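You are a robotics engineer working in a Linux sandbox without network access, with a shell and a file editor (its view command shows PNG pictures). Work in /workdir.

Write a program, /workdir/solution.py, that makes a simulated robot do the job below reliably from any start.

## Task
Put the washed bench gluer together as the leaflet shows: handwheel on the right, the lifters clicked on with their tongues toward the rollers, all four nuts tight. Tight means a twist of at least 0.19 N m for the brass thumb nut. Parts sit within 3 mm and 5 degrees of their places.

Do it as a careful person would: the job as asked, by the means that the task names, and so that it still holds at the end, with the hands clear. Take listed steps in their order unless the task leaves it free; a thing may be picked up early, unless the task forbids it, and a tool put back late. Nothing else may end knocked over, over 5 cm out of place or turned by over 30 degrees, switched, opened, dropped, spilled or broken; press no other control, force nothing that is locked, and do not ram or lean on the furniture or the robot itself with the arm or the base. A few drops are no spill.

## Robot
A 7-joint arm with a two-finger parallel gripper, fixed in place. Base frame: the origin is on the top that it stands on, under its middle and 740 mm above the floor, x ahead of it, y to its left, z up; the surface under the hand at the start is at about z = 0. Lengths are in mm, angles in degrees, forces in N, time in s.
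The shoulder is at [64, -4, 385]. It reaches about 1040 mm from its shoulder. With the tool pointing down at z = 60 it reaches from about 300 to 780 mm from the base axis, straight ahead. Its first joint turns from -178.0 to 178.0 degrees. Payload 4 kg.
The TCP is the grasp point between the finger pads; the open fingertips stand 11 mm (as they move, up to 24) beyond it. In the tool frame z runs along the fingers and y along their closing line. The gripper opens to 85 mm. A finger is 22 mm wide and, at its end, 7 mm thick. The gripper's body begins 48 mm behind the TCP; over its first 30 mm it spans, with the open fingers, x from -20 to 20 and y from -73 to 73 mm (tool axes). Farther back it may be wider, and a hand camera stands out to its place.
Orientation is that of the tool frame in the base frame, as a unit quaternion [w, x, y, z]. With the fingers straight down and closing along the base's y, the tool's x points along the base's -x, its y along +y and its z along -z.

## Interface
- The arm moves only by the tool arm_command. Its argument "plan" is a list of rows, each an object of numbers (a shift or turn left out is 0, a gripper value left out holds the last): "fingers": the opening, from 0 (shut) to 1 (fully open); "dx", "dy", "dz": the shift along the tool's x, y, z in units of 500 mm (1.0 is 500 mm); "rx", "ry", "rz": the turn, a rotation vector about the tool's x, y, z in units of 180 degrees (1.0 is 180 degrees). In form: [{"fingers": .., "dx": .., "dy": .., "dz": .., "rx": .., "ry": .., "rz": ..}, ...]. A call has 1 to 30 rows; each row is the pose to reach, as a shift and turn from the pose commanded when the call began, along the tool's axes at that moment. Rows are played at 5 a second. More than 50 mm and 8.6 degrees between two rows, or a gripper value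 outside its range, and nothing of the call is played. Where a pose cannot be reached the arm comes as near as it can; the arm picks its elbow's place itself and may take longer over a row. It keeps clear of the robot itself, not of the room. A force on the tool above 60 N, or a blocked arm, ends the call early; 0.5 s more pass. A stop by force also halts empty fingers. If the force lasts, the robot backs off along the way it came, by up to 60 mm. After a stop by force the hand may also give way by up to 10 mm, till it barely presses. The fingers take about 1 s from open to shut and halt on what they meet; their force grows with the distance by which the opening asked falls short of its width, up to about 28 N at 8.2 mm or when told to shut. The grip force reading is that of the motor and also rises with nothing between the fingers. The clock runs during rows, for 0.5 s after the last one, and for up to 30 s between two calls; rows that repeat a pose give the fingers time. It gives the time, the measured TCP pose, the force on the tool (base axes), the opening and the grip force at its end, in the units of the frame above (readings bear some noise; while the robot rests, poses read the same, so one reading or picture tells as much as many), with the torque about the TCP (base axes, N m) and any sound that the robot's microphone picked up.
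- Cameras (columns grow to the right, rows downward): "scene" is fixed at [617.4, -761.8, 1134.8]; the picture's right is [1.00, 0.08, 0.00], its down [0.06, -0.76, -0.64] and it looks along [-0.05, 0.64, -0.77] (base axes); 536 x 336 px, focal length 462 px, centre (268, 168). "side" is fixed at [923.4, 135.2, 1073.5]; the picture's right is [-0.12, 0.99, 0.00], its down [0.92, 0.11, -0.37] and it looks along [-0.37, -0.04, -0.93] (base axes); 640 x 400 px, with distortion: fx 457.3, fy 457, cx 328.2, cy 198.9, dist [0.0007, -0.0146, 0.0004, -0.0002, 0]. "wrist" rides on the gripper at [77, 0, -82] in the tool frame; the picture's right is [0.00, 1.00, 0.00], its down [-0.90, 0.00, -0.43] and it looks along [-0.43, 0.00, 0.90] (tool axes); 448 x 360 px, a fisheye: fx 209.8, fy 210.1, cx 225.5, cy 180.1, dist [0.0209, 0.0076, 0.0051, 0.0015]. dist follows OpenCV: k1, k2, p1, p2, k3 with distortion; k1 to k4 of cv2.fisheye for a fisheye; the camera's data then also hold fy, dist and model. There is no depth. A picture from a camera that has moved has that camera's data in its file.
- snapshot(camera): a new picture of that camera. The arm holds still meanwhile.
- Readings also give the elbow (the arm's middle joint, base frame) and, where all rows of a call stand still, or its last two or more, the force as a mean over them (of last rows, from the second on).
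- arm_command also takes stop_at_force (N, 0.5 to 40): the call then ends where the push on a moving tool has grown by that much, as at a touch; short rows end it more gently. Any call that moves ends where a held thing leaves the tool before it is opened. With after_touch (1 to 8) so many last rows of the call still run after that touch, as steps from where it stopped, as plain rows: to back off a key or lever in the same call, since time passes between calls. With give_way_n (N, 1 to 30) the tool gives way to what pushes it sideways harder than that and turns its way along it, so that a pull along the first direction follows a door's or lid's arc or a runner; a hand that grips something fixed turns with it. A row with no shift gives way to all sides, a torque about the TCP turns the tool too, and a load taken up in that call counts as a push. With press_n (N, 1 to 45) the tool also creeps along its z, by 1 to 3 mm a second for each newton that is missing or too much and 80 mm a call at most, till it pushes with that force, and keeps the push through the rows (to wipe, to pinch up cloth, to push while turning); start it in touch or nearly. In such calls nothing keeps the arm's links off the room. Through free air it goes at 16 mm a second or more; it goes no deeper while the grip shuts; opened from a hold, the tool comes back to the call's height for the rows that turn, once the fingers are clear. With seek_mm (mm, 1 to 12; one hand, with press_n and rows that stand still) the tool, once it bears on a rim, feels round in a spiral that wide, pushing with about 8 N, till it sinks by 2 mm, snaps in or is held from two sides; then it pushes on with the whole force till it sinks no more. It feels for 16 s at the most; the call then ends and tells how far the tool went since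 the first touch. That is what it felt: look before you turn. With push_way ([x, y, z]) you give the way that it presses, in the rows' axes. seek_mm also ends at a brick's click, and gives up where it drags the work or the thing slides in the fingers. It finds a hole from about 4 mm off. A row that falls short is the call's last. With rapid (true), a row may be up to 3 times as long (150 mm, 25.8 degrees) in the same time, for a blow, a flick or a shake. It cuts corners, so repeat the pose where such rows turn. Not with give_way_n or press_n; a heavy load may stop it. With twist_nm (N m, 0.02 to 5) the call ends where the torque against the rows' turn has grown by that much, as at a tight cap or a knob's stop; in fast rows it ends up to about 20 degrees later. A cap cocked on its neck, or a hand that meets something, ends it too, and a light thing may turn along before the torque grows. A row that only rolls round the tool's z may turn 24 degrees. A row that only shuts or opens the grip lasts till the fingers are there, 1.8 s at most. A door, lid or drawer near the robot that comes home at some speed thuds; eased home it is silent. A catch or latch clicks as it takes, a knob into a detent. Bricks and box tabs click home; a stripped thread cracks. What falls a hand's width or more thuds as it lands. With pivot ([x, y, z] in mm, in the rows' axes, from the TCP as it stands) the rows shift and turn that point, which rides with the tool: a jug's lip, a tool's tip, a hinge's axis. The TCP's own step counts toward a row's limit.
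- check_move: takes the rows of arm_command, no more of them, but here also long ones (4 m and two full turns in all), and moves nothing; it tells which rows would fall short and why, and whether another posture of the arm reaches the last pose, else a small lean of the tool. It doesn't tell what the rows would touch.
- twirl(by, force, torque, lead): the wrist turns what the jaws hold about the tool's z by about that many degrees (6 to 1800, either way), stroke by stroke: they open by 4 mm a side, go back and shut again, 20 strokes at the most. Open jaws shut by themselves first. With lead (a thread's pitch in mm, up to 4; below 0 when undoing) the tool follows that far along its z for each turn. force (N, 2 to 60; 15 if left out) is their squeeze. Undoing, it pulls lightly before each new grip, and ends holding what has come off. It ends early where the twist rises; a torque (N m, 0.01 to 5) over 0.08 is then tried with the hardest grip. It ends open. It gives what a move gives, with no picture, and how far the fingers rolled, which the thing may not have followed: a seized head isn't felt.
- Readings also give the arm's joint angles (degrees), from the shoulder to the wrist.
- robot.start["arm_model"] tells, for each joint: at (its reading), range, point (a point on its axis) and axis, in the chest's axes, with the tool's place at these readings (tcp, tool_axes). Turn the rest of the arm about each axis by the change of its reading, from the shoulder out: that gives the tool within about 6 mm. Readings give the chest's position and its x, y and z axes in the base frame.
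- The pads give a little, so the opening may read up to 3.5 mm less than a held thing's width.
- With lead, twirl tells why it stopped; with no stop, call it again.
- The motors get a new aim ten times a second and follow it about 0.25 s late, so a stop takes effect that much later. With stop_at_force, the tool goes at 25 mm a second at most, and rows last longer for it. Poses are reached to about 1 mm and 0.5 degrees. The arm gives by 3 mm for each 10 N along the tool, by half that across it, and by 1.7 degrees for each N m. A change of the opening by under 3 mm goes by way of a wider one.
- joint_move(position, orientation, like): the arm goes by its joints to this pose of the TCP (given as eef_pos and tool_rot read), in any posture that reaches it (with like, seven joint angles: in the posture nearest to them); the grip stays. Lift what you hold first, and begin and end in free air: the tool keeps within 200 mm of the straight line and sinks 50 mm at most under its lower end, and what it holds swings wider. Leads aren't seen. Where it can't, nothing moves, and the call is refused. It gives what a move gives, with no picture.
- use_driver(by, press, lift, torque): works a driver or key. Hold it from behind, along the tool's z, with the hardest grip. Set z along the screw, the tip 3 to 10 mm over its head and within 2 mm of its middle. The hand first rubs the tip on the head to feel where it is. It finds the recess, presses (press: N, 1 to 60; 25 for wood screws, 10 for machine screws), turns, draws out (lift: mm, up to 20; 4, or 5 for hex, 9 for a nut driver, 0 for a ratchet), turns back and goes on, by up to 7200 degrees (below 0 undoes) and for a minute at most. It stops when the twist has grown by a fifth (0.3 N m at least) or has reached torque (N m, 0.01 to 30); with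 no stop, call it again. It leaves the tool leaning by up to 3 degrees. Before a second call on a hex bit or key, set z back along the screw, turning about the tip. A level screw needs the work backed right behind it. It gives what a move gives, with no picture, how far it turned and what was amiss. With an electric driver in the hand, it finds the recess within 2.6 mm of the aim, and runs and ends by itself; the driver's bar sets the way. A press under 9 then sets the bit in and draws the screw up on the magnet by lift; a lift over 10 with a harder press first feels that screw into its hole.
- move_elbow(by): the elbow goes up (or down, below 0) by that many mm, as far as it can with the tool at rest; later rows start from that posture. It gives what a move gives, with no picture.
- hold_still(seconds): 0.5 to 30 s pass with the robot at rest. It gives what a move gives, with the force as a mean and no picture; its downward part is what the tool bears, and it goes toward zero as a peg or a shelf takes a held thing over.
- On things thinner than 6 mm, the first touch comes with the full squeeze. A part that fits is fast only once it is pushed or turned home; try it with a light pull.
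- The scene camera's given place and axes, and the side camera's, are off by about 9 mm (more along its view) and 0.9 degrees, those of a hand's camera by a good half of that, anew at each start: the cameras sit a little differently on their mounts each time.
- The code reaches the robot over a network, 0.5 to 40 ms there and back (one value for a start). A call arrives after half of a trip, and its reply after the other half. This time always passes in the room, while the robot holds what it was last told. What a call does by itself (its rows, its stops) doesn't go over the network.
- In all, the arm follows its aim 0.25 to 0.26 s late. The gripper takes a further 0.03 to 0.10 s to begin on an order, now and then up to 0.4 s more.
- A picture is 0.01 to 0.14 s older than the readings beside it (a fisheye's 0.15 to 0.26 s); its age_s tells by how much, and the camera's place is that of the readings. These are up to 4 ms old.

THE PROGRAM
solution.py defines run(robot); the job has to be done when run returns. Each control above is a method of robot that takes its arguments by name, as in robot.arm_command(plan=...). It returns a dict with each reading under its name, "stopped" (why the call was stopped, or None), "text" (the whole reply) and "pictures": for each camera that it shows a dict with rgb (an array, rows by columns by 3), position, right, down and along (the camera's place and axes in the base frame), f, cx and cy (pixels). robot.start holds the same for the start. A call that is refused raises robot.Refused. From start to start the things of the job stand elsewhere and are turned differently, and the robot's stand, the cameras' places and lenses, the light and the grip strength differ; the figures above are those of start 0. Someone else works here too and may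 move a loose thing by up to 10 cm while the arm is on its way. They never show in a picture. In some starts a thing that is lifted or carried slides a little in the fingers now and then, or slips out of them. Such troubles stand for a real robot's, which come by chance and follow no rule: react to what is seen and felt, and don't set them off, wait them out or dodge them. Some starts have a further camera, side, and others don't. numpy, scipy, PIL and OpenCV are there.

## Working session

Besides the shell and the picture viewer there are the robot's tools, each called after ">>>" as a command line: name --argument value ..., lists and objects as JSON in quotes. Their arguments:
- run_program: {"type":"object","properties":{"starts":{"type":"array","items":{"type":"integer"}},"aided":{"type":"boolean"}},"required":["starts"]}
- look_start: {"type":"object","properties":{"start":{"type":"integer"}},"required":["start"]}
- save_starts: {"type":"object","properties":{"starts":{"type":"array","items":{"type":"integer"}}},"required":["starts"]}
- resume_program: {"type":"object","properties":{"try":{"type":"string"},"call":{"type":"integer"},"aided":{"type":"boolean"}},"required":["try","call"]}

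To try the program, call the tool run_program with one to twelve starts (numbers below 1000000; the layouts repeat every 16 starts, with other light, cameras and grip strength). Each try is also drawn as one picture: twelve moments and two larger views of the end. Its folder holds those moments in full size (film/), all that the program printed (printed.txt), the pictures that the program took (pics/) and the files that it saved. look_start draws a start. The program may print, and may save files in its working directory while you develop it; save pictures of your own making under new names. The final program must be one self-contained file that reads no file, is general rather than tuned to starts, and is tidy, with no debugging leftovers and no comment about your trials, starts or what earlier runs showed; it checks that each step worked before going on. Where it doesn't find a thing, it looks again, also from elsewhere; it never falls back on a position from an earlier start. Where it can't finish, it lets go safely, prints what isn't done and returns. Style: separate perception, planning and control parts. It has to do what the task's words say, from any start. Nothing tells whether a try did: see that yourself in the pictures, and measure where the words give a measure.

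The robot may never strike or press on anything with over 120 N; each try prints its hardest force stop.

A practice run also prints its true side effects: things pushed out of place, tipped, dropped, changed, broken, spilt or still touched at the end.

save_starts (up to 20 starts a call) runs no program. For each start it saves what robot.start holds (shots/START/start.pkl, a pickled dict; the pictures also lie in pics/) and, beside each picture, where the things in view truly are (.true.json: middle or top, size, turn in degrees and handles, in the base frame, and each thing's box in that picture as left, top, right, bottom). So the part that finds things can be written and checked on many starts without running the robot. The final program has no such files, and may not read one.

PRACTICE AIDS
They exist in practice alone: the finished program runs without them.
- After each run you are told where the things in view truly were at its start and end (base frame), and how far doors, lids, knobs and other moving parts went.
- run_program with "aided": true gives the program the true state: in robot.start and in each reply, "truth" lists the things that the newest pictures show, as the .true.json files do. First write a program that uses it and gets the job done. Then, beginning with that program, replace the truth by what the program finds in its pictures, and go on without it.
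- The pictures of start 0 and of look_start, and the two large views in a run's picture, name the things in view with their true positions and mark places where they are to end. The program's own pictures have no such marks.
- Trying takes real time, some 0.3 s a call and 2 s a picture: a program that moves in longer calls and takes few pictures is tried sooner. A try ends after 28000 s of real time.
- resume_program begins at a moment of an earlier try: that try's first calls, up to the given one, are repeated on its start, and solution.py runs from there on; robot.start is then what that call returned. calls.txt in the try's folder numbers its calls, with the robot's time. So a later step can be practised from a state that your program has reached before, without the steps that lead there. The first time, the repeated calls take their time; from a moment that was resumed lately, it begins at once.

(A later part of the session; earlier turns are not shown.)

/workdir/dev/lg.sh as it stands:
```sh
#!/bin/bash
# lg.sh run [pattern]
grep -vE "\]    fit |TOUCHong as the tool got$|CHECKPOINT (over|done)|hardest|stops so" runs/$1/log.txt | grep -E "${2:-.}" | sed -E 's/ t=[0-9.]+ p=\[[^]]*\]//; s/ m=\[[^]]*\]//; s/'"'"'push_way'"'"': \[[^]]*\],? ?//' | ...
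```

View /workdir/v/a.png

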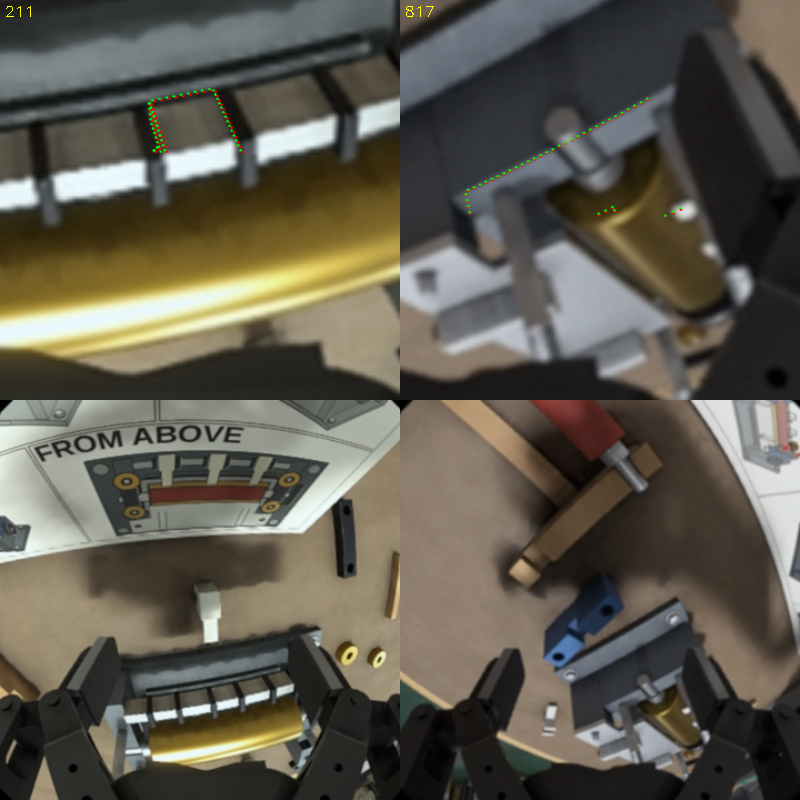

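```bash
cd /workdir; cat src/h_grasp.py
```

```text
def spun(kind, T, angles):
    """T turned about the thing's own axis of symmetry, counted from where its y axis is level."""
    if kind.spin is None:
        return [T]
    up = T[2, :3]
    level = np.degrees(np.arctan2(-up[1], up[2]) if kind.spin is X else np.arctan2(up[1], up[0]))
    return [T @ pose(R=turn_about(kind.spin, level + a)) for a in angles]


def poses_like(kind, T):
    """The poses in which a thing looks and fits as it does at T."""
    return [U for twin in kind.twins for U in spun(kind, T @ twin, range(-180, 180, 15))]


class Hold:
    """A way to take a thing: the tool's pose in the thing's frame, and the thing's pose in the shut hand."""

    HOVER = 70.0

    def __init__(self, thing, grip, grasp, in_hand, cost):
        self.thing, self.grip, self.grasp, self.in_hand, self.cost = thing, grip, grasp, in_hand, cost
        self.opening = None

    @property
    def tool(self):
        return self.thing.T @ self.grasp

    def backed(self, by):
        return self.tool @ pose(-by * Z)

    @property
    def pads(self):
        return (fingertip(self.grip.width) - 6) * Z

    def shut_at(self, tool):
        """Allows for the tool having shut a little off its aim; across the pads the fingers put that right."""
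        off = inverse(tool @ pose(self.pads)) @ self.tool @ pose(self.pads)
        slip = pose(off[:3, 3] * (1, 0, 1), turn(rotvec_of(off[:3, :3]) * Y))
        self.in_hand = pose(self.pads) @ slip @ pose(-self.pads) @ self.in_hand

    def eased(self, goal):
        """The goal, tipped on an edge so that the tool leans less; let go there, the thing settles at the goal."""
        pointing = goal[:3, :3] @ self.in_hand[2, :3]
        if self.thing.kind.spin is X or degrees_apart(pointing, -Z) < 35:
            return goal
        ahead, middle = unit(pointing * (1, 1, 0)), apply(goal, self.thing.kind.middle)
        feet = apply(goal, self.thing.shape.corners)
        edge = max(feet[feet[:, 2] < feet[:, 2].min() + 0.6], key=lambda p: p @ ahead)
        by = min(np.degrees(np.arctan2((edge - middle) @ ahead, middle[2])) - 18, degrees_apart(pointing, -Z) - 35)
        return pose(edge, turn_about(np.cross(Z, ahead), np.clip(by, 0, 35))) @ pose(-edge) @ goal

    @property
    def load(self):
        return self.thing.shape, self.in_hand

    def key(self):
        """The same for all holds that leave the thing at the same pose in the hand."""
        return (self.in_hand.round(1) + 0.0).tobytes()


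def holds_of(thing, reach, askews=(0,), bold=False):
    """The holds that the arm reaches, the best first: square to the thing, over its middle, and deep.

    askews: angles by which the pads may lean against the faces; the thing then tips into line as they shut.
    bold: also holds by the pads' edges, in finer steps of tilt, and with an awkward wrist.
    """
    found, tilts, asides = [], range(-50, 51, 5 if bold else 10), (0, -6, 6) if bold else (0,)
    for T, grip, side in itertools.product(spun(thing.kind, thing.T, range(-90, 90, 15)), thing.kind.grips, (1, -1)):
        closing = side * grip.axis
        down = max((s * a for a in np.eye(3) for s in (1, -1) if a @ closing == 0), key=lambda a: -T[2, :3] @ a)
        if -T[2, :3] @ down < 0.55 or (thing.kind.spin is X and down[0]):
            continue
        along, half = np.cross(closing, down), np.abs(down) @ grip.half
        deepest = min(2 * half - 2.5, 24.0)
        depths = np.linspace(deepest, grip.least, int(np.clip((deepest - grip.least) / 1.5, 0, 7)) + 1)
        for tilt, askew in itertools.product(tilts, (0,) if thing.kind.spin is X else askews):
            R = turn_about(closing, tilt) @ np.c_[along, closing, down]
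            sin, cos = np.sin(np.radians(tilt)), np.cos(np.radians(tilt))
            ahead = np.sign(tilt) * 8 * ramp(abs(tilt), 5, 35) * cos
            tips = grip.centre + ahead * along - (half + 11 * abs(sin)) * down
            back, lopsided = pose(-fingertip(grip.width) * Z), turn_about(along, askew) @ R
            tool = T @ pose(tips + deepest * down, lopsided) @ back
            lean = degrees_apart(tool[:3, 2], -Z)
            cost = max(reach.strain(U, bold) for U in (tool, tool @ pose(-Hold.HOVER * Z), shifted(tool, 45 * Z)))
            cost += grip.cost + 0.1 * lean + 0.05 * abs(tilt) + 0.7 * abs(askew)
            cost += sum(8 * ramp(angle_between(tool, missed), 45, 0) for missed in thing.missed_from)
            if lean > 56 or not np.isfinite(cost):
                continue
            for shift, depth in itertools.product({s + aside for s in grip.shifts for aside in asides}, depths):
                if depth - grip.width / 2 * np.sin(np.radians(abs(askew))) >= grip.least - 2:
                    at = tips + shift * along + depth * down
                    grasp, in_hand = inverse(thing.T) @ T @ pose(at, lopsided) @ back, inverse(pose(at, R) @ back)
                    insecure = 0.12 * abs(shift) + 4 * (1 - depth / deepest)
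                    found.append(Hold(thing, grip, grasp, in_hand, cost + insecure))
    return sorted(found, key=lambda hold: hold.cost)


class Planner:
    """Chooses how to take a thing so that it can be put on its seat, or put down where that becomes possible."""

    RELEASE_PLAY, MOST_LEAN = 5.0, 55.0

    def __init__(self, reach, scene):
        self.reach, self.scene = reach, scene

    def space(self, *without):
        return Space(self.reach, self.scene.things(*without), 0.0)

    def can_take(self, hold, space, margin):
        """Whether the hand gets in, shuts and lifts without touching anything else.  Sets the hold's opening."""
        width, tool = hold.grip.width, hold.tool
        if not all(space.admits(shifted(tool, rise * Z), width, margin) for rise in (0, 20, 45)):
            return False
        for opening in np.minimum(width + np.array([16.0, 12.0, 8.0]), Arm.FULL_OPENING):
            if (gap(hand_shape(opening), tool, hold.thing, 4.0) > 1.5
                    and all(space.admits(hold.backed(by), opening, margin) for by in (0, 15, 35, hold.HOVER))):
                hold.opening = opening
                return True
        return False

    def placing(self, hold, goals, lean, rise, space, release_at=lambda goal: goal):
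        """The best of the goal poses at which the hand can put the thing down from above and let go, with its cost."""
        options = []
        for goal in (T for T in goals if T[2, :3] @ hold.in_hand[2, :3] < 0.05):
            tool = release_at(goal) @ inverse(hold.in_hand)
            tilt = degrees_apart(tool[:3, 2], -Z)
            if tilt < lean + 2:
                options.append((0.1 * tilt + max(self.reach.strain(tool), self.reach.strain(shifted(tool, rise * Z))),
                                len(options), goal, tool))
        for cost, _, goal, tool in sorted(o for o in options if np.isfinite(o[0]))[:8]:
            least = 3.5
            for up, play in itertools.product((0, 12, 30, rise), (0, self.RELEASE_PLAY)):
                if least >= 1.2:
                    least = min(least, space.arm_room(shifted(tool, up * Z), hold.grip.width + play, 3.5) + 0.15 * play)
            if least >= 1.2:
                return cost + ramp(least, 3.5, 1.2), goal
        return np.inf, None

    def to_seat(self, thing, seat, space=None, placings=None):
        """A hold and the goal pose that take a thing straight to its seat, or None.

        placings: what is known of the seat's end of the way, by the thing's pose in the hand.
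        """
        space, placings = space or self.space(thing), {} if placings is None else placings
        holds, goals = holds_of(thing, self.reach), poses_like(seat.kind, self.scene.frame.T @ seat.place)
        for margin in (3.0, 1.2):
            best, least = None, np.inf
            for hold in itertools.takewhile(lambda h: h.cost < least - 0.3, holds):
                if hold.key not in placings:
                    placings[hold.key] = self.placing(hold, goals, seat.lean, seat.entry + 30, space)
                cost, goal = placings[hold.key]
                if hold.cost + cost < least and self.can_take(hold, space, margin):
                    best, least = (hold, goal), hold.cost + cost
            if best:
                return best
        return None

    def bare_spots(self, thing):
        """Bare spots within easy reach, the best first: well inside the bench, with room for the thing and the hand."""
        need, space, costs = np.linalg.norm(thing.shape.high - thing.shape.low) / 2, self.space(), []
        for spot, room in self.scene.bare:
            radius = np.linalg.norm((spot - self.reach.shoulder)[:2])
            if room > 0.3 * need + 20 and 270 < radius < 740:
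                gaps = {t: t.shape.clearance(apply(inverse(t.T), [spot + 6 * Z]))[0] for t in space.things}
                cost = (10 * ramp(min(room, *gaps.values()) - need, 45, -need / 2)
                        + 6 * ramp(min(gaps[t] for t in space.tall), 110, 50)
                        + 15 * ramp(space.link_gaps(pose(spot, Reach.DOWN)).min(), 70, 0) + abs(radius - 470) / 40
                        + 10 * ramp(self.scene.inland(spot), 115, 45) + np.linalg.norm(spot - thing.middle) / 100)
                costs.append((cost, len(costs), spot))
        return [spot for _, _, spot in sorted(costs)]

    def resting_places(self, thing, lie, space):
        """For a few bare spots that are well apart, the turns in which a thing would lie free there."""
        kind, taken = thing.kind, []
        yaws = (0,) if kind.spin is Z and abs(kind.lies[lie][2, 2]) > 0.5 else range(0, 360, 30)
        for spot in self.bare_spots(thing):
            if len(taken) < 8 and all(np.linalg.norm(spot - other) > 50 for other in taken):
                poses = (flat_pose(*spot[:2], 0, yaw) @ kind.lying(kind.lies[lie]) for yaw in yaws)
                if free := [T for T in poses if all(gap(kind.shape, T, t, 20.0) > 15 for t in space.things)]:
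                    taken.append(spot)
                    yield free

    def suits(self, hold, lie):
        """Whether the hand would keep off the bench while it sets the thing down in this way of lying."""
        kind, hand = hold.thing.kind, hand_shape(hold.grip.width).corners
        goals = np.array(poses_like(kind, kind.lies[lie]))
        from_above = goals[goals[:, 2, :3] @ hold.in_hand[2, :3] < 0.05]
        tools = (hold.eased(goal) @ inverse(hold.in_hand) for goal in from_above)
        return any(degrees_apart(T[:3, 2], -Z) < self.MOST_LEAN and apply(T, hand)[:, 2].min() > 1.3 for T in tools)

    def bench_placings(self, holds, places, space):
        """For each of the places, the first of the holds that can set its thing down there; the handiest first."""
        found = []
        for goals in (poses_like(holds[0].thing.kind, T) for T in places):
            placings = ((*self.placing(hold, goals, self.MOST_LEAN, 45, space, hold.eased), hold) for hold in holds)
            found += itertools.islice(((c + h.cost, h, goal) for c, goal, h in placings if goal is not None), 1)
        return [option[1:] for option in sorted(found, key=lambda option: option[0])]

    def can_turn_up(self, thing, lie, space):
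        """Whether a thing that lies in this way could be taken and put down nearer to upright."""
        lies = thing.kind.lies
        better = [i for i, T in enumerate(lies) if T[2, 2] > lies[lie][2, 2] + 0.5]
        return any(self.suits(hold, i) and self.can_take(hold, space, 1.5)
                   for hold in holds_of(thing, self.reach) for i in better)

    def to_bench(self, thing, seat=None, held=None):
        """A hold and a goal pose that put a thing down on bare bench, as near upright as can be, or None."""
        kind, space, placings = thing.kind, self.space(thing), {}
        can_take = functools.cache(lambda hold, margin: hold is held or self.can_take(hold, space, margin))

        def leads_on(goal, lie):
            if lie:
                return self.can_turn_up(Thing(kind, goal), lie, space)
            return seat is None or self.to_seat(Thing(kind, goal), seat, space, placings) is not None

        def uprightness(lie):
            return round(kind.lies[lie][2, 2])

        def likeness(lie):
            return max(T[2] @ (*thing.T[2, :3], 0) for T in poses_like(kind, kind.lies[lie]))

        lies = sorted(range(len(kind.lies)), key=lambda lie: (uprightness(lie), likeness(lie)), reverse=True)
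        askew = (0, -8, 8, -16, 16, -25, 25)
        for askews, bold, margin in (((0,), False, 1.5), (askew, False, 0.6), (askew[:5], True, 0.6)):
            holds = [held] if held else holds_of(thing, self.reach, askews, bold)
            samples = {hold.key: hold for hold in holds}
            for _, equals in itertools.groupby(lies, uprightness):
                first = None
                for lie in equals:
                    suits = functools.cache(lambda key: self.suits(samples[key], lie))
                    fitting = (hold for hold in holds if suits(hold.key) and can_take(hold, margin))
                    fitting = list(itertools.islice(fitting, 24))
                    choices = (choice for places in (self.resting_places(thing, lie, space) if fitting else ())
                               for choice in self.bench_placings(fitting, places, space)[:12 if lie else 3])
                    for hold, goal in itertools.islice(choices, 24):
                        if leads_on(goal, lie):
                            return hold, goal
                        first = first or (hold, goal)
                if first:
                    return first
        return None

    def way_out(self, hold):
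        """Shifts that lift a thing clear: straight up, or first out from under what overhangs it."""
        thing, space = hold.thing, self.space(hold.thing)
        near = [(t, min(gap(thing.shape, thing.T, t, 4.0), 3.0))
                for t in space.things if gap(thing.shape, thing.T, t, 90.0) < 90]

        def spare(way):
            corners = [np.zeros(3), *way, way[-1] + 45 * Z]
            steps = np.vstack([np.linspace(a, b, int(np.linalg.norm(b - a) / 6) + 2)[1:]
                               for a, b in zip(corners, corners[1:])])
            least = 0.0
            for d in steps:
                gained = 0.3 * max(np.abs(d).sum() - 6, 0)
                gaps = [gap(thing.shape, shifted(thing.T, d), t, 4.0) - min(rest + gained, 3.0) for t, rest in near]
                least = min(least, space.arm_room(shifted(hold.tool, d), hold.grip.width, 2.0) - 1.0, *gaps)
                if least < -6:
                    break
            return least

        aside = [far * turn_about(Z, bearing)[:, 0] for far in (12, 25, 50) for bearing in range(0, 360, 30)]
        best, most = None, -np.inf
        for way in [[45 * Z]] + [[4 * Z, 4 * Z + d, 45 * Z + d] for d in aside]:
            left = spare(way)
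            if left > most + 0.5:
                best, most = way, left
            if most > -1.0:
                break
        return best

    def way_round(self, hold, start, end):
        """Low tool poses between start and end that take a small part round the gluer rather than across it."""
        frame, space = self.scene.frame.T, self.space()
        a, b = (apply(inverse(frame) @ T @ hold.in_hand, hold.thing.kind.middle)[:2] for T in (start, end))
        low, high = FRAME.shape.low[:2] - 30, FRAME.shape.high[:2] + 35

        @functools.cache
        def tool_at(*spot):
            heights = np.arange(min(start[2, 3], end[2, 3]), 180, 20)
            tools = (shifted(end, frame[:3, :3] @ (*(spot - b), z - end[2, 3])) for z in heights)
            handy = (T for T in tools if self.reach.strain(T) < 5)
            return next((T for T in handy if space.arm_room(T, hold.grip.width, 15.0, hold.load) > 14), None)

        def risk(way):
            total = 0.0
            for p, q in zip([a, *way], [*way, b]):
                P = np.linspace(p, q, 30)
                over, in_front = np.mean(((P > low + 25) & (P < high - 25)).all(1)), np.mean(P[:, 1] < low[1] + 25)
                total += 30 + np.linalg.norm(np.subtract(q, p)) * (1 + 8 * over + in_front)
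            return total

        corners = list(itertools.product(*zip(low, high)))
        gates = [[], [(low[0], b[1])], [(high[0], b[1])], [(b[0], low[1])], [(b[0], high[1])]]
        ways = [[*rest, *gate] for gate in gates for n in range(3) for rest in itertools.permutations(corners, n)]
        way = next(way for way in sorted(ways, key=risk) if all(tool_at(*p) is not None for p in way))
        return [tool_at(*p) for p in way]

    def neighbours(self, thing):
        """The loose parts that crowd a thing, the nearest first."""
        gaps = {t: gap(thing.shape, thing.T, t, 70.0) for t in self.scene.loose if t is not thing and t.kind in PARTS}
        return sorted((t for t in gaps if gaps[t] < 70.0), key=gaps.get)

    def in_the_way(self, thing):
        """A loose part that lies on top of the thing, or None."""
        for other in self.scene.loose:
            if other is not thing and other.kind in PARTS and other.middle[2] > thing.middle[2]:
                if min(gap(thing.shape, shifted(thing.T, rise * Z), other, 1.0) for rise in (4, 8, 14, 22)) < -1.5:
                    return other
        return None
```

```bash
cd /workdir; sh dev/lg.sh 039_start3 | grep -v elbow | sed -n '/DROP sheet/,/\[5[0-9][0-9]\]/p' | cut -c1-190 | head -70; grep -n "LIFTER = " -B22 -A6 src/c_parts.py
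```

```text
[172] DROP sheet lifter [-137.24 -103.19   72.31]
[174] TROUBLE dropped for practice
Trying again, as dropped for practice.
[186] hover sheet lifter [ 612.51 -169.56   12.02] moved 0.15 0.54 score 0.64
[191] grip 13.8 14.0 off [-0.27 -0.52  0.5 ] force 23.5
[194] held 0.85 w 13.8 force [-0.7  0.4 -1.1]
[202] held 0.78 w 13.8 force [ 0.5 -0.8  0. ]
[207] down [-0.15  0.58  1.05] ['snap']
[213] confirm 0.87 rise 0.31 0.5
[228] hover sheet lifter [613.6  -24.9   12.02] moved 0.2 0.53 score 0.88
[233] grip 14.0 14.0 off [-0.24 -0.43  0.72] force 22.9
[236] held 0.74 w 14.0 force [ 0.4 -0.8  0.8]
[243] DROP sheet lifter [-144.69  -36.33  116.9 ]
   [244] arm_comm 3 {} f=[0.4, 0.2, 0.3] w=30.5 q7=-105 heard: thud
[245] TROUBLE dropped for practice
Trying again, as dropped for practice.
[266] search sheet lifter [ 562.63 -228.73    0.  ] [ 554.12 -216.96   25.  ]
[286] hover sheet lifter [ 558.03 -217.82   12.21] moved 0.33 0.33 score 0.82
[291] grip 22.0 41.0 off [ 0.09 -0.57  2.29] force 22.7
[297] TROUBLE the fingers missed the sheet lifter
Trying again, as the fingers missed the sheet lifter.
[301] hover sheet lifter [539.84  34.09  12.1 ] moved 0.26 0.63 score 0.91
[307] grip 14.1 14.0 off [0.37 0.62 0.03] force 22.6
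[310] held 0.49 w 14.1 force [ 0.2 -0.4 -0.2]
[322] held 0.85 w 14.1 force [ 0.1  1.  -0.5]
[327] down [-0.78  0.71  9.87] []
   [328] arm_comm 3 {'press_n': 9.0, 'seek_mm': 3.0} f=[0.7, 0.9, 0.7] w=14.1 q7=-92 the tool went since the first touch: [0.5, 1.4, -9.5] | heard: snap | stopped in row 3: it sank and bears
[328] seek [ 0.01 -0.28 -0.07]
[334] confirm 0.88 rise 1.11 0.74
[368] hover sheet lifter [ 556.87 -210.4    12.09] moved 0.21 1.0 score 0.91
[372] grip 13.9 14.0 off [0.6  0.   0.02] force 22.9
[375] held 0.81 w 13.9 force [ 0.2 -0.1 -0.8]
[383] put down at -0.0 [-0.1 -0.2  0.3] eased 0.0 [-0.  0. -1.]
[390] hover sheet lifter [568.46 -70.76  12.03] moved 0.85 0.82 score 0.79
[396] grip 22.8 41.0 off [0.94 0.79 3.13] force 23.0
[402] TROUBLE the fingers missed the sheet lifter
Trying again, as the fingers missed the sheet lifter.
[406] hover sheet lifter [567.52 -77.32  12.1 ] moved 0.12 0.86 score 0.82
[410] grip 21.5 41.0 off [-1.14  0.64  2.36] force 22.9
[417] TROUBLE the fingers missed the sheet lifter
Trying again, as the fingers missed the sheet lifter.
[462] hover sheet lifter [375.36 201.37  12.01] moved 0.0 0.0 score 0.6
[468] grip 0.1 14.0 off [-0.12  0.12  0.53] force 18.3
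[475] TROUBLE the fingers missed the sheet lifter
Trying again, as the fingers missed the sheet lifter.
[480] TROUBLE the sheet lifter is no longer where it was
Trying again, as the sheet lifter is no longer where it was.
[520] hover sheet lifter [375.55 201.56  12.  ] moved 0.0 0.0 score 0.59
129-    def length(self):
130-        return np.ptp(self.shape.corners, axis=0).max()
131-
132-    def turned(self, axis, degrees):
133-        return pose(self.middle, turn_about(axis, degrees)) @ pose(-self.middle)
134-
135-    def lying(self, T):
136-        """T, shifted so that the thing rests on the bench with its middle over the origin."""
137-        return shifted(T, (*-self.middle[:2], -apply(T, self.shape.corners)[:, 2].min()))
138-
139-
140-FRAME = Kind("frame", frame_shape(), "grey")
141-LEAFLET = Kind("leaflet", leaflet_shape(), "paper")
142-ROLLER_REST = Kind("roller rest", rest_shape(70, 86, 54, 28, 7, 10), "wood", twins=[Z])
143-TABLE_REST = Kind("feed table rest", rest_shape(30, 40, 38, 12, 7, 8), "wood", twins=[Z])
144-TROUGH = Kind("glue trough", trough_shape(), "grey", twins=[Z], falls=[(X, 90), (Y, 90), (X, 180)],
145-              grips=[Grip(1, (-60, y - 1, 2.5), (60, y + 1, 28), 0, (0, -20, 20), 14) for y in (-27, 27)]
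146-              + [Grip(0, (x - 1, -24, 2.5), (x + 1, 24, 28), 6, least=16) for x in (-67.4, 67.4)]
147-              + [Grip(axis, (-68, -28, 0), (68, 28, 28), axis ** 2, (0, -20, 20, -45, 45), 10) for axis in (1, 2)])
148-GLUE_ROLLER = Kind("glue roller", roller_shape(20, 8, 4.9, "brass", [Rod(0, (0, 0), (89, 101), 20.2, "black")]),
149-                   "brass", spin=X, heights=(25.0, 20.0),
150-                   grips=[Grip(1, (-55, -20, -12.5), (59, 20, 12.5), 0, (0, -12, 12), 18)])
151:LIFTER = Kind("sheet lifter", lifter_shape(), "white", 3, falls=[(Y, 90), (Y, -90), (Y, 180), (X, -90)],
152-              grips=[Grip(0, (-7, -10, 0), (7, 10, 24), 0, (0, -3, 3, -6, 6)),
153-                     Grip(1, (-5, -31, 8), (5, 10, 24), 8, least=9), Grip(2, (-7, -10, 0), (7, 10, 24), 2)])
154-TABLE = Kind("feed table", table_shape(), "grey", heights=(12.0, 0.0), falls=[(Y, 180)],
155-             grips=[Grip(1, (-28, -16, -8), (28, 38.8, 5.3), least=4),
156-                    Grip(2, (-28, -16, 0), (28, 38.8, 5.3), 5, least=10)]
157-             + [Grip(0, (x - 3.25, -16, 4.3), (x + 3.25, 25.5, 18.8), 1, (0, -8, 8), 9) for x in (-47.95, 47.95)])
```

```bash
cd /workdir; grep -n "def lifter_shape" -A12 src/c_parts.py; grep -n "class Grip" -A14 src/c_parts.py;  grep -n "class Kind" -A22 src/c_parts.py; grep -E "grip [0-9.]+ 41.0" -A6 runs/*/log.txt | grep -E "grip |put down|TROUBLE|held" | cut -c1-170; echo; grep -E "grip [0-9.]+ 24.0" -A14 runs/03*/log.txt | grep -E "grip |put down|TROUBLE|held" | cut -c1-170
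```

```text
38:def lifter_shape():
39-    def taper(c):
40-        c[:, 2] = np.where(c[:, 1] < -20, np.where(c[:, 2] > 18, 18.8, 18.0), c[:, 2])
41-        return c
42-    legs = [Box((-7, 7), (4 * k, 10 * k), (0, 10.5), "white") for k in (1, -1)]
43-    return Shape([Box((-7, 7), (-10, 10), (10.5, 24), "white"), *legs,
44-                  Box((-5, 5), (-31, -10), (14, 21.3), "white", taper)], step=1.5)
45-
46-
47-def table_shape():
48-    fences = [Box((44.7 * k, 51.2 * k), (-16, 25.5), (5.3, 18.8)) for k in (1, -1)]
49-    plate = [Box((-86.8, 86.8), (-16, 14.8), (0, 5.3)), Box((-61.8, 61.8), (14.8, 38.8), (0, 5.3))]
50-    return Shape(plate + fences, [(x, 0, (0, 5.3), 3.4) for x in (-78, 78)])
107:class Grip:
108-    """Two opposite faces to hold: the closing axis, the box between the faces, and how deep the pads must reach."""
109-
110-    def __init__(self, axis, low, high, cost=0.0, shifts=(0,), least=6.0):
111-        self.axis, self.cost, self.shifts, self.least = np.eye(3)[axis], cost, shifts, least
112-        self.centre, self.half = np.add(low, high) / 2, np.subtract(high, low) / 2
113-        self.width = 2 * self.half[axis]
114-
115-
116-class Kind:
117-    """A sort of thing: its shape and paint, the turns that leave it the same, how it may lie and be held."""
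118-
119-    def __init__(self, name, shape, paint, count=1, twins=(), spin=None, heights=(0.0,), falls=(), grips=()):
120-        self.name, self.shape, self.paint, self.count = name, shape, paint, count
121-        self.spin, self.heights, self.grips = spin, heights, grips
116:class Kind:
117-    """A sort of thing: its shape and paint, the turns that leave it the same, how it may lie and be held."""
118-
119-    def __init__(self, name, shape, paint, count=1, twins=(), spin=None, heights=(0.0,), falls=(), grips=()):
120-        self.name, self.shape, self.paint, self.count = name, shape, paint, count
121-        self.spin, self.heights, self.grips = spin, heights, grips
122-        self.middle = (shape.low + shape.high) / 2 if spin is None else (shape.low + shape.high) / 2 * Z
123-        self.twins = [np.eye(4)] + [self.turned(axis, 180) for axis in twins]
124-        self.turns_alike = spin is Z or any(axis is Z for axis in twins)
125-        self.lies = [pose((*-self.middle[:2], heights[0]))] + [self.lying(self.turned(*fall)) for fall in falls]
126-        self.distinct_lies = len(self.lies) - (spin is Z)  # a disc looks the same upside down
127-
128-    @property
129-    def length(self):
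130-        return np.ptp(self.shape.corners, axis=0).max()
131-
132-    def turned(self, axis, degrees):
133-        return pose(self.middle, turn_about(axis, degrees)) @ pose(-self.middle)
134-
135-    def lying(self, T):
136-        """T, shifted so that the thing rests on the bench with its middle over the origin."""
137-        return shifted(T, (*-self.middle[:2], -apply(T, self.shape.corners)[:, 2].min()))
138-
runs/032_start17/log.txt:[258] grip 40.8 41.0 off [ 0.01  0.3  -0.44] force 42.0
runs/032_start17/log.txt-[261] held 0.71 w 40.8 force [-0.4  0.2  0.5]
runs/032_start17/log.txt-   [265] arm_comm 16 {} t=391.9 p=[229.2, 514.3, 74.5] f=[0.1, -1.0, -0.2] m=[0.02, 0.05, -0.01] w=0.3 q7=133 heard: thud, thud | stopped in row 
runs/032_start19/log.txt:[374] grip 40.9 41.0 off [ 0.05 -0.38  0.07] force 27.2
runs/032_start19/log.txt-[377] held 0.87 w 40.9 force [0.2 0.1 0.6]
runs/039_start0/log.txt:[278] grip 41.2 41.0 off [0.54 0.11 0.71] force 27.5
runs/039_start0/log.txt-[281] held 0.9 w 40.8 force [0.  0.7 0.4]
runs/039_start0/log.txt-[287] put down at -0.59 [0.  0.1 0.2] eased 12.26 [0. 0. 1.]
runs/039_start0/log.txt:[427] grip 40.9 41.0 off [ 0.13 -0.63  0.03] force 27.5
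runs/039_start0/log.txt-[430] held 0.79 w 40.9 force [-0.1  1.3 -0.1]
runs/039_start0/log.txt-[436] put down at 0.18 [ 0.1 -0.4  0.9] eased 12.26 [0. 0. 1.]
runs/039_start11/log.txt:[436] grip 40.7 41.0 off [ 0.39 -0.16 -0.03] force 31.2
runs/039_start11/log.txt-[439] held 0.56 w 40.7 force [ 0.1 -0.2  0.4]
runs/039_start11/log.txt:[879] grip 0.2 41.0 off [0.68 0.71 0.16] force 23.8
runs/039_start11/log.txt-[887] TROUBLE the fingers missed the sheet lifter
runs/039_start3/log.txt:[291] grip 22.0 41.0 off [ 0.09 -0.57  2.29] force 22.7
runs/039_start3/log.txt-[297] TROUBLE the fingers missed the sheet lifter
runs/039_start3/log.txt-[307] grip 14.1 14.0 off [0.37 0.62 0.03] force 22.6
runs/039_start3/log.txt:[396] grip 22.8 41.0 off [0.94 0.79 3.13] force 23.0
runs/039_start3/log.txt-[402] TROUBLE the fingers missed the sheet lifter
runs/039_start3/log.txt:[410] grip 21.5 41.0 off [-1.14  0.64  2.36] force 22.9
runs/039_start3/log.txt-[417] TROUBLE the fingers missed the sheet lifter

runs/030_start10/log.txt:[454] grip 23.6 24.0 off [0.18 0.37 0.71] force 33.4
runs/030_start10/log.txt-[457] held 0.82 w 23.6 force [ 0.   0.4 -1.4]
runs/030_start10/log.txt-[461] held 0.74 w 23.6 force [-0.1  0.1 -1.3]
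runs/030_start11/log.txt:[396] grip 23.6 24.0 off [-0.37  0.82  0.34] force 31.1
runs/030_start11/log.txt-[399] held 0.84 w 23.6 force [-0.1  0.3 -2. ]
runs/030_start11/log.txt-[403] held 0.82 w 23.6 force [-0.1 -0.2 -1.2]
runs/030_start11/log.txt-   [409] arm_comm 3 {'press_n': 9.0, 'push_way': [-1.999942001681952e-05, 0.003999884003363904, 0.9999920002319936], 'seek_mm': 3.0} t=583.6 p=[4
runs/030_start12/log.txt:[430] grip 23.9 24.0 off [ 0.04 -0.16  0.17] force 22.8
runs/030_start12/log.txt-[433] held 0.8 w 23.9 force [ 0.3  0.1 -0.6]
runs/030_start12/log.txt-[437] held 0.84 w 23.5 force [ 0.5 -0.2 -1.2]
runs/030_start7/log.txt:[446] grip 23.6 24.0 off [-0.31 -0.04 -0.02] force 22.7
runs/030_start7/log.txt-[449] held 0.82 w 23.6 force [ 0.  -0.3 -1.5]
runs/030_start7/log.txt-[454] held 0.81 w 23.6 force [ 0.3  0.2 -2.2]
runs/032_start19/log.txt:[355] grip 23.7 24.0 off [-0.48 -0.38  0.14] force 27.8
runs/032_start19/log.txt-[358] held 0.81 w 23.7 force [-0.7  0.1 -0.3]
runs/032_start19/log.txt-[362] put down at -0.81 [ 0.6 -0.3  0.1] eased 0.0 [-1.  0.  0.]
runs/032_start19/log.txt-[374] grip 40.9 41.0 off [ 0.05 -0.38  0.07] force 27.2
runs/032_start19/log.txt-[377] held 0.87 w 40.9 force [0.2 0.1 0.6]
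runs/032_start20/log.txt:[482] grip 24.0 24.0 off [-0.66 -0.52  0.07] force 30.1
runs/032_start20/log.txt-[485] held 0.7 w 24.0 force [ 0.4 -0.3 -1.3]
runs/032_start20/log.txt-[489] held 0.77 w 24.0 force [ 0.6 -0.1 -1.4]
runs/033_start23/log.txt:[449] grip 23.7 24.0 off [-0.98  0.11 -0.15] force 33.8
runs/033_start23/log.txt-[452] held 0.83 w 23.7 force [-0.6  0.8 -1.5]
runs/033_start23/log.txt-[458] held 0.88 w 23.7 force [-0.1  0.  -2.2]
runs/033_start25/log.txt:[452] grip 23.9 24.0 off [0.05 0.06 0.28] force 31.0
runs/033_start25/log.txt-[455] held 0.72 w 23.9 force [ 0.1  0.1 -1.7]
runs/033_start25/log.txt-[459] held 0.85 w 23.9 force [ 0.1  0.7 -1.7]
runs/033_start30/log.txt:[471] grip 24.0 24.0 off [-0.42  0.06 -0.16] force 21.3
runs/033_start30/log.txt-[474] held 0.84 w 24.0 force [-0.4 -0.5 -0.3]
runs/033_start30/log.txt-[479] held 0.9 w 24.0 force [-0.5  0.2 -1.7]
runs/033_start37/log.txt:[470] grip 24.1 24.0 off [0.76 0.22 0.07] force 24.5
runs/033_start37/log.txt-[473] held 0.8 w 24.1 force [ 0.1  1.4 -1.4]
runs/033_start37/log.txt-[477] held 0.86 w 24.1 force [ 0.4  0.2 -1.5]
runs/034_start32/log.txt:[433] grip 23.5 24.0 off [ 0.27  0.21 -0.27] force 41.1
runs/034_start32/log.txt-[436] held 0.81 w 23.5 force [ 0.3  0.3 -2.2]
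runs/034_start32/log.txt-[442] held 0.81 w 23.5 force [-0.6  0.  -1.2]
runs/034_start33/log.txt:[466] grip 23.9 24.0 off [-0.15  0.27 -0.23] force 39.6
runs/034_start33/log.txt-[469] held 0.79 w 23.9 force [ 0.3  0.2 -0.9]
runs/034_start33/log.txt-[473] held 0.84 w 23.9 force [-0.7  0.6 -0.9]
runs/034_start36/log.txt:[472] grip 23.6 24.0 off [-0.13  0.16  0.01] force 43.7
runs/034_start36/log.txt-[475] held 0.8 w 23.6 force [-0.6  0.5 -2.4]
runs/034_start36/log.txt-[480] held 0.88 w 23.6 force [-0.3  0.3 -1.1]
runs/034_start38/log.txt:[465] grip 23.8 24.0 off [-0.05  0.54  0.16] force 30.7
runs/034_start38/log.txt-[468] held 0.78 w 23.8 force [ 0.4  0.  -0.1]
runs/034_start38/log.txt-[472] held 0.84 w 23.8 force [ 0.7  0.1 -2.1]
runs/034_start40/log.txt:[504] grip 24.1 24.0 off [ 0.02 -0.31 -0.25] force 20.7
runs/034_start40/log.txt-[507] held 0.82 w 24.1 force [ 0.6 -0.1 -0.8]
runs/034_start40/log.txt-[511] held 0.81 w 24.1 force [ 0.1  0.1 -1.2]
runs/035_start0/log.txt:[617] grip 23.5 24.0 off [-1.18 -0.33  0.05] force 27.6
runs/035_start0/log.txt-[620] held 0.85 w 23.5 force [ 0.6  0.6 -2. ]
runs/035_start0/log.txt-[625] TROUBLE dropped for practice
runs/035_start0/log.txt:[680] grip 23.4 24.0 off [-0.7   0.01  0.73] force 27.7
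runs/035_start0/log.txt-[683] held 0.86 w 23.4 force [-1.1 -0.3 -1.3]
runs/035_start0/log.txt-[687] held 0.88 w 23.4 force [ 0.  -0.3 -1. ]
runs/035_start11/log.txt:[663] grip 23.6 24.0 off [-0.28 -0.2   0.35] force 32.4
runs/035_start11/log.txt-[666] held 0.84 w 23.6 force [-0.1  0.5 -1.5]
runs/035_start11/log.txt-[670] TROUBLE dropped for practice
runs/035_start11/log.txt:[733] grip 24.2 24.0 off [-0.08 -0.85 -0.33] force 32.2
runs/035_start11/log.txt-[736] held 0.85 w 24.2 force [-0.4  0.  -1.8]
runs/035_start11/log.txt-[740] held 0.75 w 24.2 force [ 0.5  0.5 -2.6]
runs/035_start11/log.txt-   [746] arm_comm 3 {'press_n': 9.0, 'push_way': [-0.0059998920019439655, -1.7999676005831897e-05, 0.9999820003239942], 'seek_mm': 3.0} t=1094.4 
runs/035_start12/log.txt:[618] grip 24.1 24.0 off [ 0.35 -0.09  0.6 ] force 22.5
runs/035_start12/log.txt-[621] held 0.76 w 24.1 force [ 0.7  0.1 -1.1]
runs/035_start12/log.txt-[625] TROUBLE dropped for practice
runs/035_start12/log.txt:[683] grip 24.0 24.0 off [-0.34  0.03  0.74] force 23.0
runs/035_start12/log.txt-[686] held 0.73 w 24.0 force [-0.7 -0.3 -0.6]
runs/035_start12/log.txt-[690] held 0.82 w 24.0 force [-0.4 -1.1 -0.9]
runs/035_start3/log.txt:[640] grip 24.1 24.0 off [ 0.51 -0.28  0.23] force 23.3
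runs/035_start3/log.txt-[643] held 0.82 w 24.1 force [-0.2  0.1 -1.3]
runs/035_start3/log.txt-[648] TROUBLE dropped for practice
runs/035_start3/log.txt:[701] grip 24.1 24.0 off [0.11 0.76 0.66] force 23.0
runs/035_start3/log.txt-[706] held 0.71 w 24.1 force [ 0.1 -1.  -1.5]
runs/035_start3/log.txt-[710] held 0.76 w 24.1 force [ 0.   0.2 -0.6]
runs/036_start39/log.txt:[462] grip 23.6 24.0 off [-0.31 -0.5  -0.58] force 21.0
runs/036_start39/log.txt-[465] held 0.84 w 23.6 force [ 0.3 -0.2 -1. ]
runs/036_start39/log.txt-[472] held 0.87 w 23.6 force [ 0.6 -0.3 -1.3]
runs/036_start42/log.txt:[446] grip 23.8 24.0 off [-0.12  0.41  0.29] force 28.5
runs/036_start42/log.txt-[449] held 0.86 w 23.8 force [ 0.4 -1.3 -1.9]
runs/036_start42/log.txt-[453] held 0.84 w 23.8 force [ 0.4  0.5 -0.8]
runs/036_start43/log.txt:[416] grip 24.0 24.0 off [-0.57  0.18 -0.43] force 31.0
runs/036_start43/log.txt-[419] held 0.84 w 24.0 force [ 0.1  0.8 -0.9]
runs/036_start43/log.txt-[423] held 0.8 w 24.0 force [-0.3  0.5 -1.5]
runs/036_start44/log.txt:[462] grip 24.0 24.0 off [ 1.   -0.05 -0.74] force 32.1
runs/036_start44/log.txt-[465] held 0.81 w 24.0 force [ 0.4  0.1 -1.8]
runs/036_start44/log.txt-[469] held 0.71 w 24.0 force [ 0.   0.3 -2.2]
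runs/036_start47/log.txt:[482] grip 23.7 24.0 off [-0.54 -0.26  0.5 ] force 27.9
runs/036_start47/log.txt-[487] held 0.78 w 23.7 force [-0.3 -0.3 -1.5]
runs/036_start47/log.txt-[491] held 0.82 w 23.7 force [ 0.   0.  -2.2]
runs/036_start50/log.txt:[463] grip 23.8 24.0 off [-0.12 -1.09  0.03] force 43.8
runs/036_start50/log.txt-[466] held 0.82 w 23.8 force [ 1.  -0.3 -2.5]
runs/036_start50/log.txt-[470] held 0.79 w 23.8 force [ 0.5  0.1 -1.7]
runs/037_start41/log.txt:[512] grip 24.1 24.0 off [-0.75 -0.54 -0.04] force 25.8
runs/037_start41/log.txt-[515] held 0.72 w 24.1 force [ 0.   0.5 -2.2]
runs/037_start41/log.txt-[519] held 0.75 w 23.8 force [-0.4  0.  -1.5]
runs/037_start45/log.txt:[446] grip 23.5 24.0 off [-0.4   0.18  0.44] force 35.4
runs/037_start45/log.txt-[449] held 0.78 w 23.5 force [ 0.2 -0.7 -1.8]
runs/037_start45/log.txt-[453] held 0.84 w 23.5 force [ 0.1 -0.4 -2.5]
runs/037_start46/log.txt:[456] grip 24.0 24.0 off [-0.61 -0.46 -0.24] force 22.0
runs/037_start46/log.txt-[459] held 0.86 w 24.0 force [-0.7  0.2 -1.8]
runs/037_start46/log.txt-[464] held 0.87 w 24.0 force [-0.1 -0.1 -1.8]
runs/037_start48/log.txt:[461] grip 23.8 24.0 off [ 0.43  0.35 -0.29] force 21.1
runs/037_start48/log.txt-[464] held 0.81 w 23.8 force [ 0.4  0.3 -1.9]
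runs/037_start48/log.txt-[468] held 0.85 w 23.8 force [-1.5 -0.4 -0.9]
runs/037_start49/log.txt:[466] grip 23.6 24.0 off [ 0.28 -0.23 -0.05] force 22.0
runs/037_start49/log.txt-[469] held 0.88 w 23.6 force [-0.2  0.1 -1.4]
runs/037_start49/log.txt-[473] held 0.86 w 23.6 force [ 0.1 -0.3 -1.1]
runs/037_start51/log.txt:[456] grip 23.9 24.0 off [0.66 0.1  0.33] force 21.1
runs/037_start51/log.txt-[459] held 0.82 w 23.9 force [-0.8 -0.4 -1. ]
runs/037_start51/log.txt-[463] held 0.87 w 23.9 force [-0.2  0.5 -0.9]
runs/039_start0/log.txt:[214] grip 23.8 24.0 off [ 0.21 -0.25 -0.32] force 27.6
runs/039_start0/log.txt-[217] held 0.83 w 23.8 force [0.1 0.6 0.9]
runs/039_start0/log.txt-[221] put down at 3.57 [1.  0.8 0.5] eased 0.0 [-1.  0.  0.]
runs/039_start0/log.txt-[234] grip 14.1 14.0 off [ 0.39 -0.46 -0.29] force 27.5
runs/039_start0/log.txt-[237] held 0.9 w 14.1 force [-0.2  0.4  0.1]
runs/039_start0/log.txt:[405] grip 24.1 24.0 off [-0.25 -0.05  0.48] force 27.6
runs/039_start0/log.txt-[410] held 0.74 w 24.1 force [ 0.6 -0.3 -0.2]
runs/039_start0/log.txt-[415] put down at -0.55 [-0.3 -0.1  0.5] eased 0.0 [1. 0. 0.]
runs/039_start0/log.txt-[427] grip 40.9 41.0 off [ 0.13 -0.63  0.03] force 27.5
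runs/039_start0/log.txt-[430] held 0.79 w 40.9 force [-0.1  1.3 -0.1]
runs/039_start0/log.txt:[795] grip 23.9 24.0 off [ 1.39 -0.1   0.52] force 28.0
runs/039_start0/log.txt-[798] held 0.79 w 23.9 force [-0.4  0.4 -1.3]
runs/039_start0/log.txt-[802] held 0.78 w 23.9 force [-0.8 -0.1 -1.1]
runs/039_start11/log.txt:[411] grip 24.6 24.0 off [ 0.03  0.24 -0.04] force 32.0
runs/039_start11/log.txt-[414] held 0.71 w 24.6 force [ 0.   0.9 -1. ]
runs/039_start11/log.txt-[422] put down at 0.84 [0.3 0.2 0.4] eased 0.0 [1. 0. 0.]
runs/039_start11/log.txt-[436] grip 40.7 41.0 off [ 0.39 -0.16 -0.03] force 31.2
runs/039_start11/log.txt:[1240] grip 23.5 24.0 off [-0.04 -0.88  0.72] force 32.1
runs/039_start11/log.txt-[1243] held 0.75 w 23.5 force [ 1.2 -0.2 -2. ]
runs/039_start11/log.txt-[1247] held 0.65 w 23.5 force [-0.3  0.2 -1.2]
runs/039_start11/log.txt-   [1253] arm_comm 3 {'press_n': 9.0, 'push_way': [-0.007999864002311962, -0.0019999660005779905, 0.9999660005779905], 'seek_mm': 3.0} t=2134.1 p
runs/039_start14/log.txt:[701] grip 23.9 24.0 off [0.93 0.5  0.35] force 37.5
runs/039_start14/log.txt-[704] held 0.82 w 23.9 force [-0.6 -0.3 -1.2]
runs/039_start14/log.txt-[709] held 0.83 w 23.9 force [ 0.9  0.1 -1.4]
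runs/039_start3/log.txt:[923] grip 23.8 24.0 off [-0.07 -0.58  0.35] force 22.5
runs/039_start3/log.txt-[926] held 0.77 w 23.8 force [ 0.1  0.2 -2. ]
runs/039_start3/log.txt-[930] held 0.84 w 23.8 force [-0.2  0.5 -1.4]
runs/039_start4/log.txt:[862] grip 24.0 24.0 off [-0.05  0.18  0.37] force 37.9
runs/039_start4/log.txt-[865] held 0.81 w 24.0 force [ 0.4 -0.8 -1.6]
runs/039_start4/log.txt-[869] held 0.88 w 24.0 force [ 0.1  0.5 -2.5]
runs/039_start9/log.txt:[788] grip 23.5 24.0 off [-0.05  0.08  0.1 ] force 24.4
runs/039_start9/log.txt-[791] held 0.78 w 23.5 force [ 0.1  0.4 -1.6]
runs/039_start9/log.txt-[795] held 0.71 w 23.5 force [-0.3 -0.1 -1.7]
runs/039_start9/log.txt:[1123] grip 23.9 24.0 off [-0.12 -0.14 -0.86] force 24.6
runs/039_start9/log.txt-[1126] held 0.8 w 23.9 force [ 0.4  0.7 -1.8]
runs/039_start9/log.txt-[1139] put down at -0.07 [ 0.   0.6 -0.5] eased 0.0 [1. 0. 0.]
runs/039_start9/log.txt-[1150] grip 24.7 24.2 off [-0.53 -0.46  1.42] force 24.2
runs/039_start9/log.txt-[1153] held 0.64 w 24.7 force [-0.1  0.1 -0.2]
```

```bash
cd /workdir/dev; cat t42.py; echo ------; cat t41.py; echo -----; sed -n 150,200p ../src/c_parts.py; cat ed.py
```

```text
from t41 import *
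for f in sorted(glob.glob('/tmp/fail_*'))[int(sys.argv[1])::2]:
    l,i,T=pickle.load(open(f,'rb')); job,_=staged(l,i); sc,pl=job.scene,job.planner; seat=SEATS[i]; t=Thing(seat.kind,T); sc.loose.append(t); t0=time.time()
    ch=pl.to_bench(t,seat)
    for nb in [] if ch else pl.neighbours(t):
        c2=pl.to_bench(nb); print("  neighbour",nb.kind.name,bool(c2))
        if c2: nb.T=c2[1]; ch=pl.to_bench(t,seat)
        if ch: break
    d=time.time()-t0
    info=ch and (round(ch[0].grip.width),round(degrees_apart(ch[0].tool[:3,2],-Z)),pl.reach.joints(ch[0].tool)[4:].round(),round(ch[0].cost))
    print(f[10:-4],t.kind.name,T[2,:3].round(),apply(inverse(sc.frame.T),t.middle)[:2].round(),info,round(d),[(o.kind.name,round(gap(t.shape,t.T,o,60))) for o in sc.loose+sc.fixed if o is not t and gap(t.shape,t.T,o,60)<40],flush=True)
------
from core import *
import core
core._rec()
# parts dropped along their real carrying paths: is there a plan?
RUN={0:'037_start48',1:'037_start49',2:'036_start50',3:'037_start51',4:'034_start36',5:'033_start37',6:'034_start38',7:'036_start39',8:'034_start40',9:'037_start41',10:'036_start42',11:'036_start43',12:'036_start44',13:'037_start45',14:'037_start46',15:'036_start47'}
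N=int(os.environ.get('N',4))
def chain(pl,t,seat):
    start=t.T; c='X'
    for n in range(4):
        if pl.to_seat(t,seat): c='.1234'[n]; break
        ch=pl.to_bench(t,seat)
        if not ch: break
        t.T=ch[1]
    t.T=start
    return c,n
def staged(l,i):
    job,_=ckpt(RUN[l]+'/c_*survey.pkl'); sc=job.scene
    for seat in SEATS[:i+1]:
        t0=min([t for t in sc.loose if t.kind is seat.kind],key=lambda t:(t.score<.7,distance(t.T,job.goal_of(seat))),default=None)
        if t0: sc.loose.remove(t0)
        sc.fitted.append(Thing(seat.kind,job.goal_of(seat)))
    sc.fitted.pop()
    return job,t0
if __name__=='__main__':
  for l in map(int,sys.argv[1:]):
    rng=np.random.default_rng(l); out=[]; t1=time.time()
    for i,seat in enumerate(SEATS):
        job,t0=staged(l,i); sc,pl=job.scene,job.planner; kind=seat.kind
        if not t0: continue
        sc.loose.append(t0); c=pl.to_seat(t0,seat)
        if not c:
            c=pl.to_bench(t0,seat)
            if not c: out.append(f'{i}:none'); continue
            t0.T=c[1]; c=pl.to_seat(t0,seat)
            if not c: out.append(f'{i}:none2'); continue
        h,goal=c; sc.loose.remove(t0); A=shifted(h.tool,45*Z); end=shifted(goal@inverse(h.in_hand),(seat.entry+25)*Z)
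        way=[A]+(pl.way_round(h,A,end) if kind.shape.radius<60 else [])+[end]
        path=[A]+[T for a,b in zip(way,way[1:]) for T in pl.space().route(a,b,h.grip.width,h.load,np.degrees(pl.reach.coordinates(a)[5])) or [b]]
        w=np.array([distance(a,b) for a,b in zip(path,path[1:])]); res=''
        for k in range(N):
            T=path[rng.choice(len(w),p=w/w.sum())+1]@h.in_hand; p=apply(T,kind.middle)[:2]+rng.normal(size=2)*20
            lie=0 if rng.random()<.6 or len(kind.lies)==1 or kind is TABLE else rng.integers(1,len(kind.lies))
            yaw=yaw_of(T)+rng.normal()*25; q=apply(inverse(sc.frame.T),(*p,0))
            if abs(q[0])<70 and -60<q[1]<45: res+='g'; continue
            for far in range(0,90,3):
                a=rng.uniform(0,2*np.pi); t=Thing(kind,flat_pose(*(p+far*np.array([np.cos(a),np.sin(a)])),0,yaw)@kind.lying(kind.lies[lie]))
                if all(gap(t.shape,t.T,o,10)>0.5 for o in sc.things()): break
            else: res+='g'; continue
            if sc.inland(t.middle)<5: res+='f'; continue
            sc.loose.append(t); c,n=chain(pl,t,seat); res+=c; sc.loose.remove(t)
            if c=='X':
                pickle.dump((l,i,t.T),open(f'/tmp/fail_{l}_{i}_{k}.pkl','wb'))
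                print('   FAIL',l,i,k,kind.name,'lie',lie,t.middle[:2].round(),apply(inverse(sc.frame.T),t.middle)[:2].round(),'n',n,[(o.kind.name,round(gap(t.shape,t.T,o,60))) for o in sc.things() if gap(t.shape,t.T,o,60)<40],flush=True)
        out.append(f'{i}:{res}')
    print(l,*out,round(time.time()-t1),flush=True)
-----
                   grips=[Grip(1, (-55, -20, -12.5), (59, 20, 12.5), 0, (0, -12, 12), 18)])
LIFTER = Kind("sheet lifter", lifter_shape(), "white", 3, falls=[(Y, 90), (Y, -90), (Y, 180), (X, -90)],
              grips=[Grip(0, (-7, -10, 0), (7, 10, 24), 0, (0, -3, 3, -6, 6)),
                     Grip(1, (-5, -31, 8), (5, 10, 24), 8, least=9), Grip(2, (-7, -10, 0), (7, 10, 24), 2)])
TABLE = Kind("feed table", table_shape(), "grey", heights=(12.0, 0.0), falls=[(Y, 180)],
             grips=[Grip(1, (-28, -16, -8), (28, 38.8, 5.3), least=4),
                    Grip(2, (-28, -16, 0), (28, 38.8, 5.3), 5, least=10)]
             + [Grip(0, (x - 3.25, -16, 4.3), (x + 3.25, 25.5, 18.8), 1, (0, -8, 8), 9) for x in (-47.95, 47.95)])
BLOCK = Kind("bearing block", block_shape(), "blue", 2, twins=[Z], falls=[(Y, 90), (Y, 180), (X, 90)],
             grips=[Grip(0, (-7.9, -35, 0), (7.9, 35, 34), 0, (0, -18, 18), 11),
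                    Grip(1, (-8, -34.8, 0), (8, 34.8, 34), 3), Grip(2, (-8, -35, 0), (8, 35, 34), 3)])
FEED_ROLLER = Kind("feed roller", roller_shape(12, 7, 4, "red"), "red", twins=[Z], spin=X, heights=(24.0, 12.0),
                   grips=[Grip(1, (-59, -12, -12), (59, 12, 12), 0, (0, -15, 15), 16)])
STRAP = Kind("top strap", strap_shape(), "black", 2, twins=[Z, X, Y], falls=[(Y, 90)],
             grips=[Grip(0, (-7.9, -35, 0), (7.9, 35, 11.9), 0, (0, -18, 18)),
                    Grip(1, (-8, -34.9, 0), (8, 34.9, 11.9), 3), Grip(2, (-7.9, -35, 0), (7.9, 35, 11.9), 3)])
NUT = Kind("thumb nut", nut_shape(), "brass", 4, spin=Z, falls=[(X, 90), (X, 180)],
           grips=[Grip(1, (-12, -12.1, 0), (12, 12.1, 12), 0, (0, -3.5, 3.5)),
                  Grip(2, (-12, -12, 0), (12, 12, 12), 3, least=10)])
PARTS = (TROUGH, GLUE_ROLLER, LIFTER, TABLE, BLOCK, FEED_ROLLER, STRAP, NUT)
STAND = Kind("robot's stand",
             Shape([Box((-128, 128), (-128, 228), (0, 102)), Rod(2, (60, 0), (102, 440), 55)], step=9.0), "")
POST = Kind("robot's post", Shape([Rod(2, (0, 0), (102, 130), 45), Rod(2, (0, 0), (130, 900), 30)], step=9.0), "")


class Seat:
    """A part's place on the frame.

    entry: how far above it the part first meets its guides; stop: how far above it the part comes to rest
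    without being turned; lean: how far the tool may lean; asides: shifts to the right at which to feel for the way in.
    """

    def __init__(self, kind, place, entry, lean=0, stop=0.0, asides=(0.0,)):
        self.kind, self.place = kind, pose(place)
        self.entry, self.lean, self.stop, self.asides = entry, lean, stop, asides


SEATS = ([Seat(TROUGH, (0, 0, 10.4), 42, 25, asides=(0.0, 1.8, -1.8)), Seat(GLUE_ROLLER, (0, 0, 48), 9, 35)]
         + [Seat(LIFTER, (x, 45, 48), 14) for x in (0, -42, 42)] + [Seat(TABLE, (0, -56, 63), 9, 20)]
         + [Seat(BLOCK, (x, 0, 52), 63) for x in (-78, 78)] + [Seat(FEED_ROLLER, (0, 0, 81), 9, 35)]
         + [Seat(STRAP, (x, 0, 86), 29) for x in (-78, 78)]
         + [Seat(NUT, (x, y, 98), 17, stop=8.0) for x, y in ((-78, 26), (78, -26), (78, 26), (-78, -26))])
THREAD_PITCH, TIGHT_TWIST = 1.25, 0.19


class Thing:
    """One thing of a kind at a pose in the base frame, with how well a view bears it out."""

    def __init__(self, kind, T, score=1.0, view=None):
        self.kind, self.T, self.score, self.view = kind, T, score, view
        self.shape, self.setbacks, self.missed_from = kind.shape, 0, []
def sub(path, old, new):
    path='/workdir/src/'+path; s=open(path).read(); assert s.count(old)==1, (path, s.count(old), old); open(path,'w').write(s.replace(old,new))
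def block(path, start, end, new):
    path='/workdir/src/'+path; s=open(path).read(); a=s.index(start); b=s.index(end,a+1) if end else len(s); open(path,'w').write(s[:a]+new+s[b:])
```

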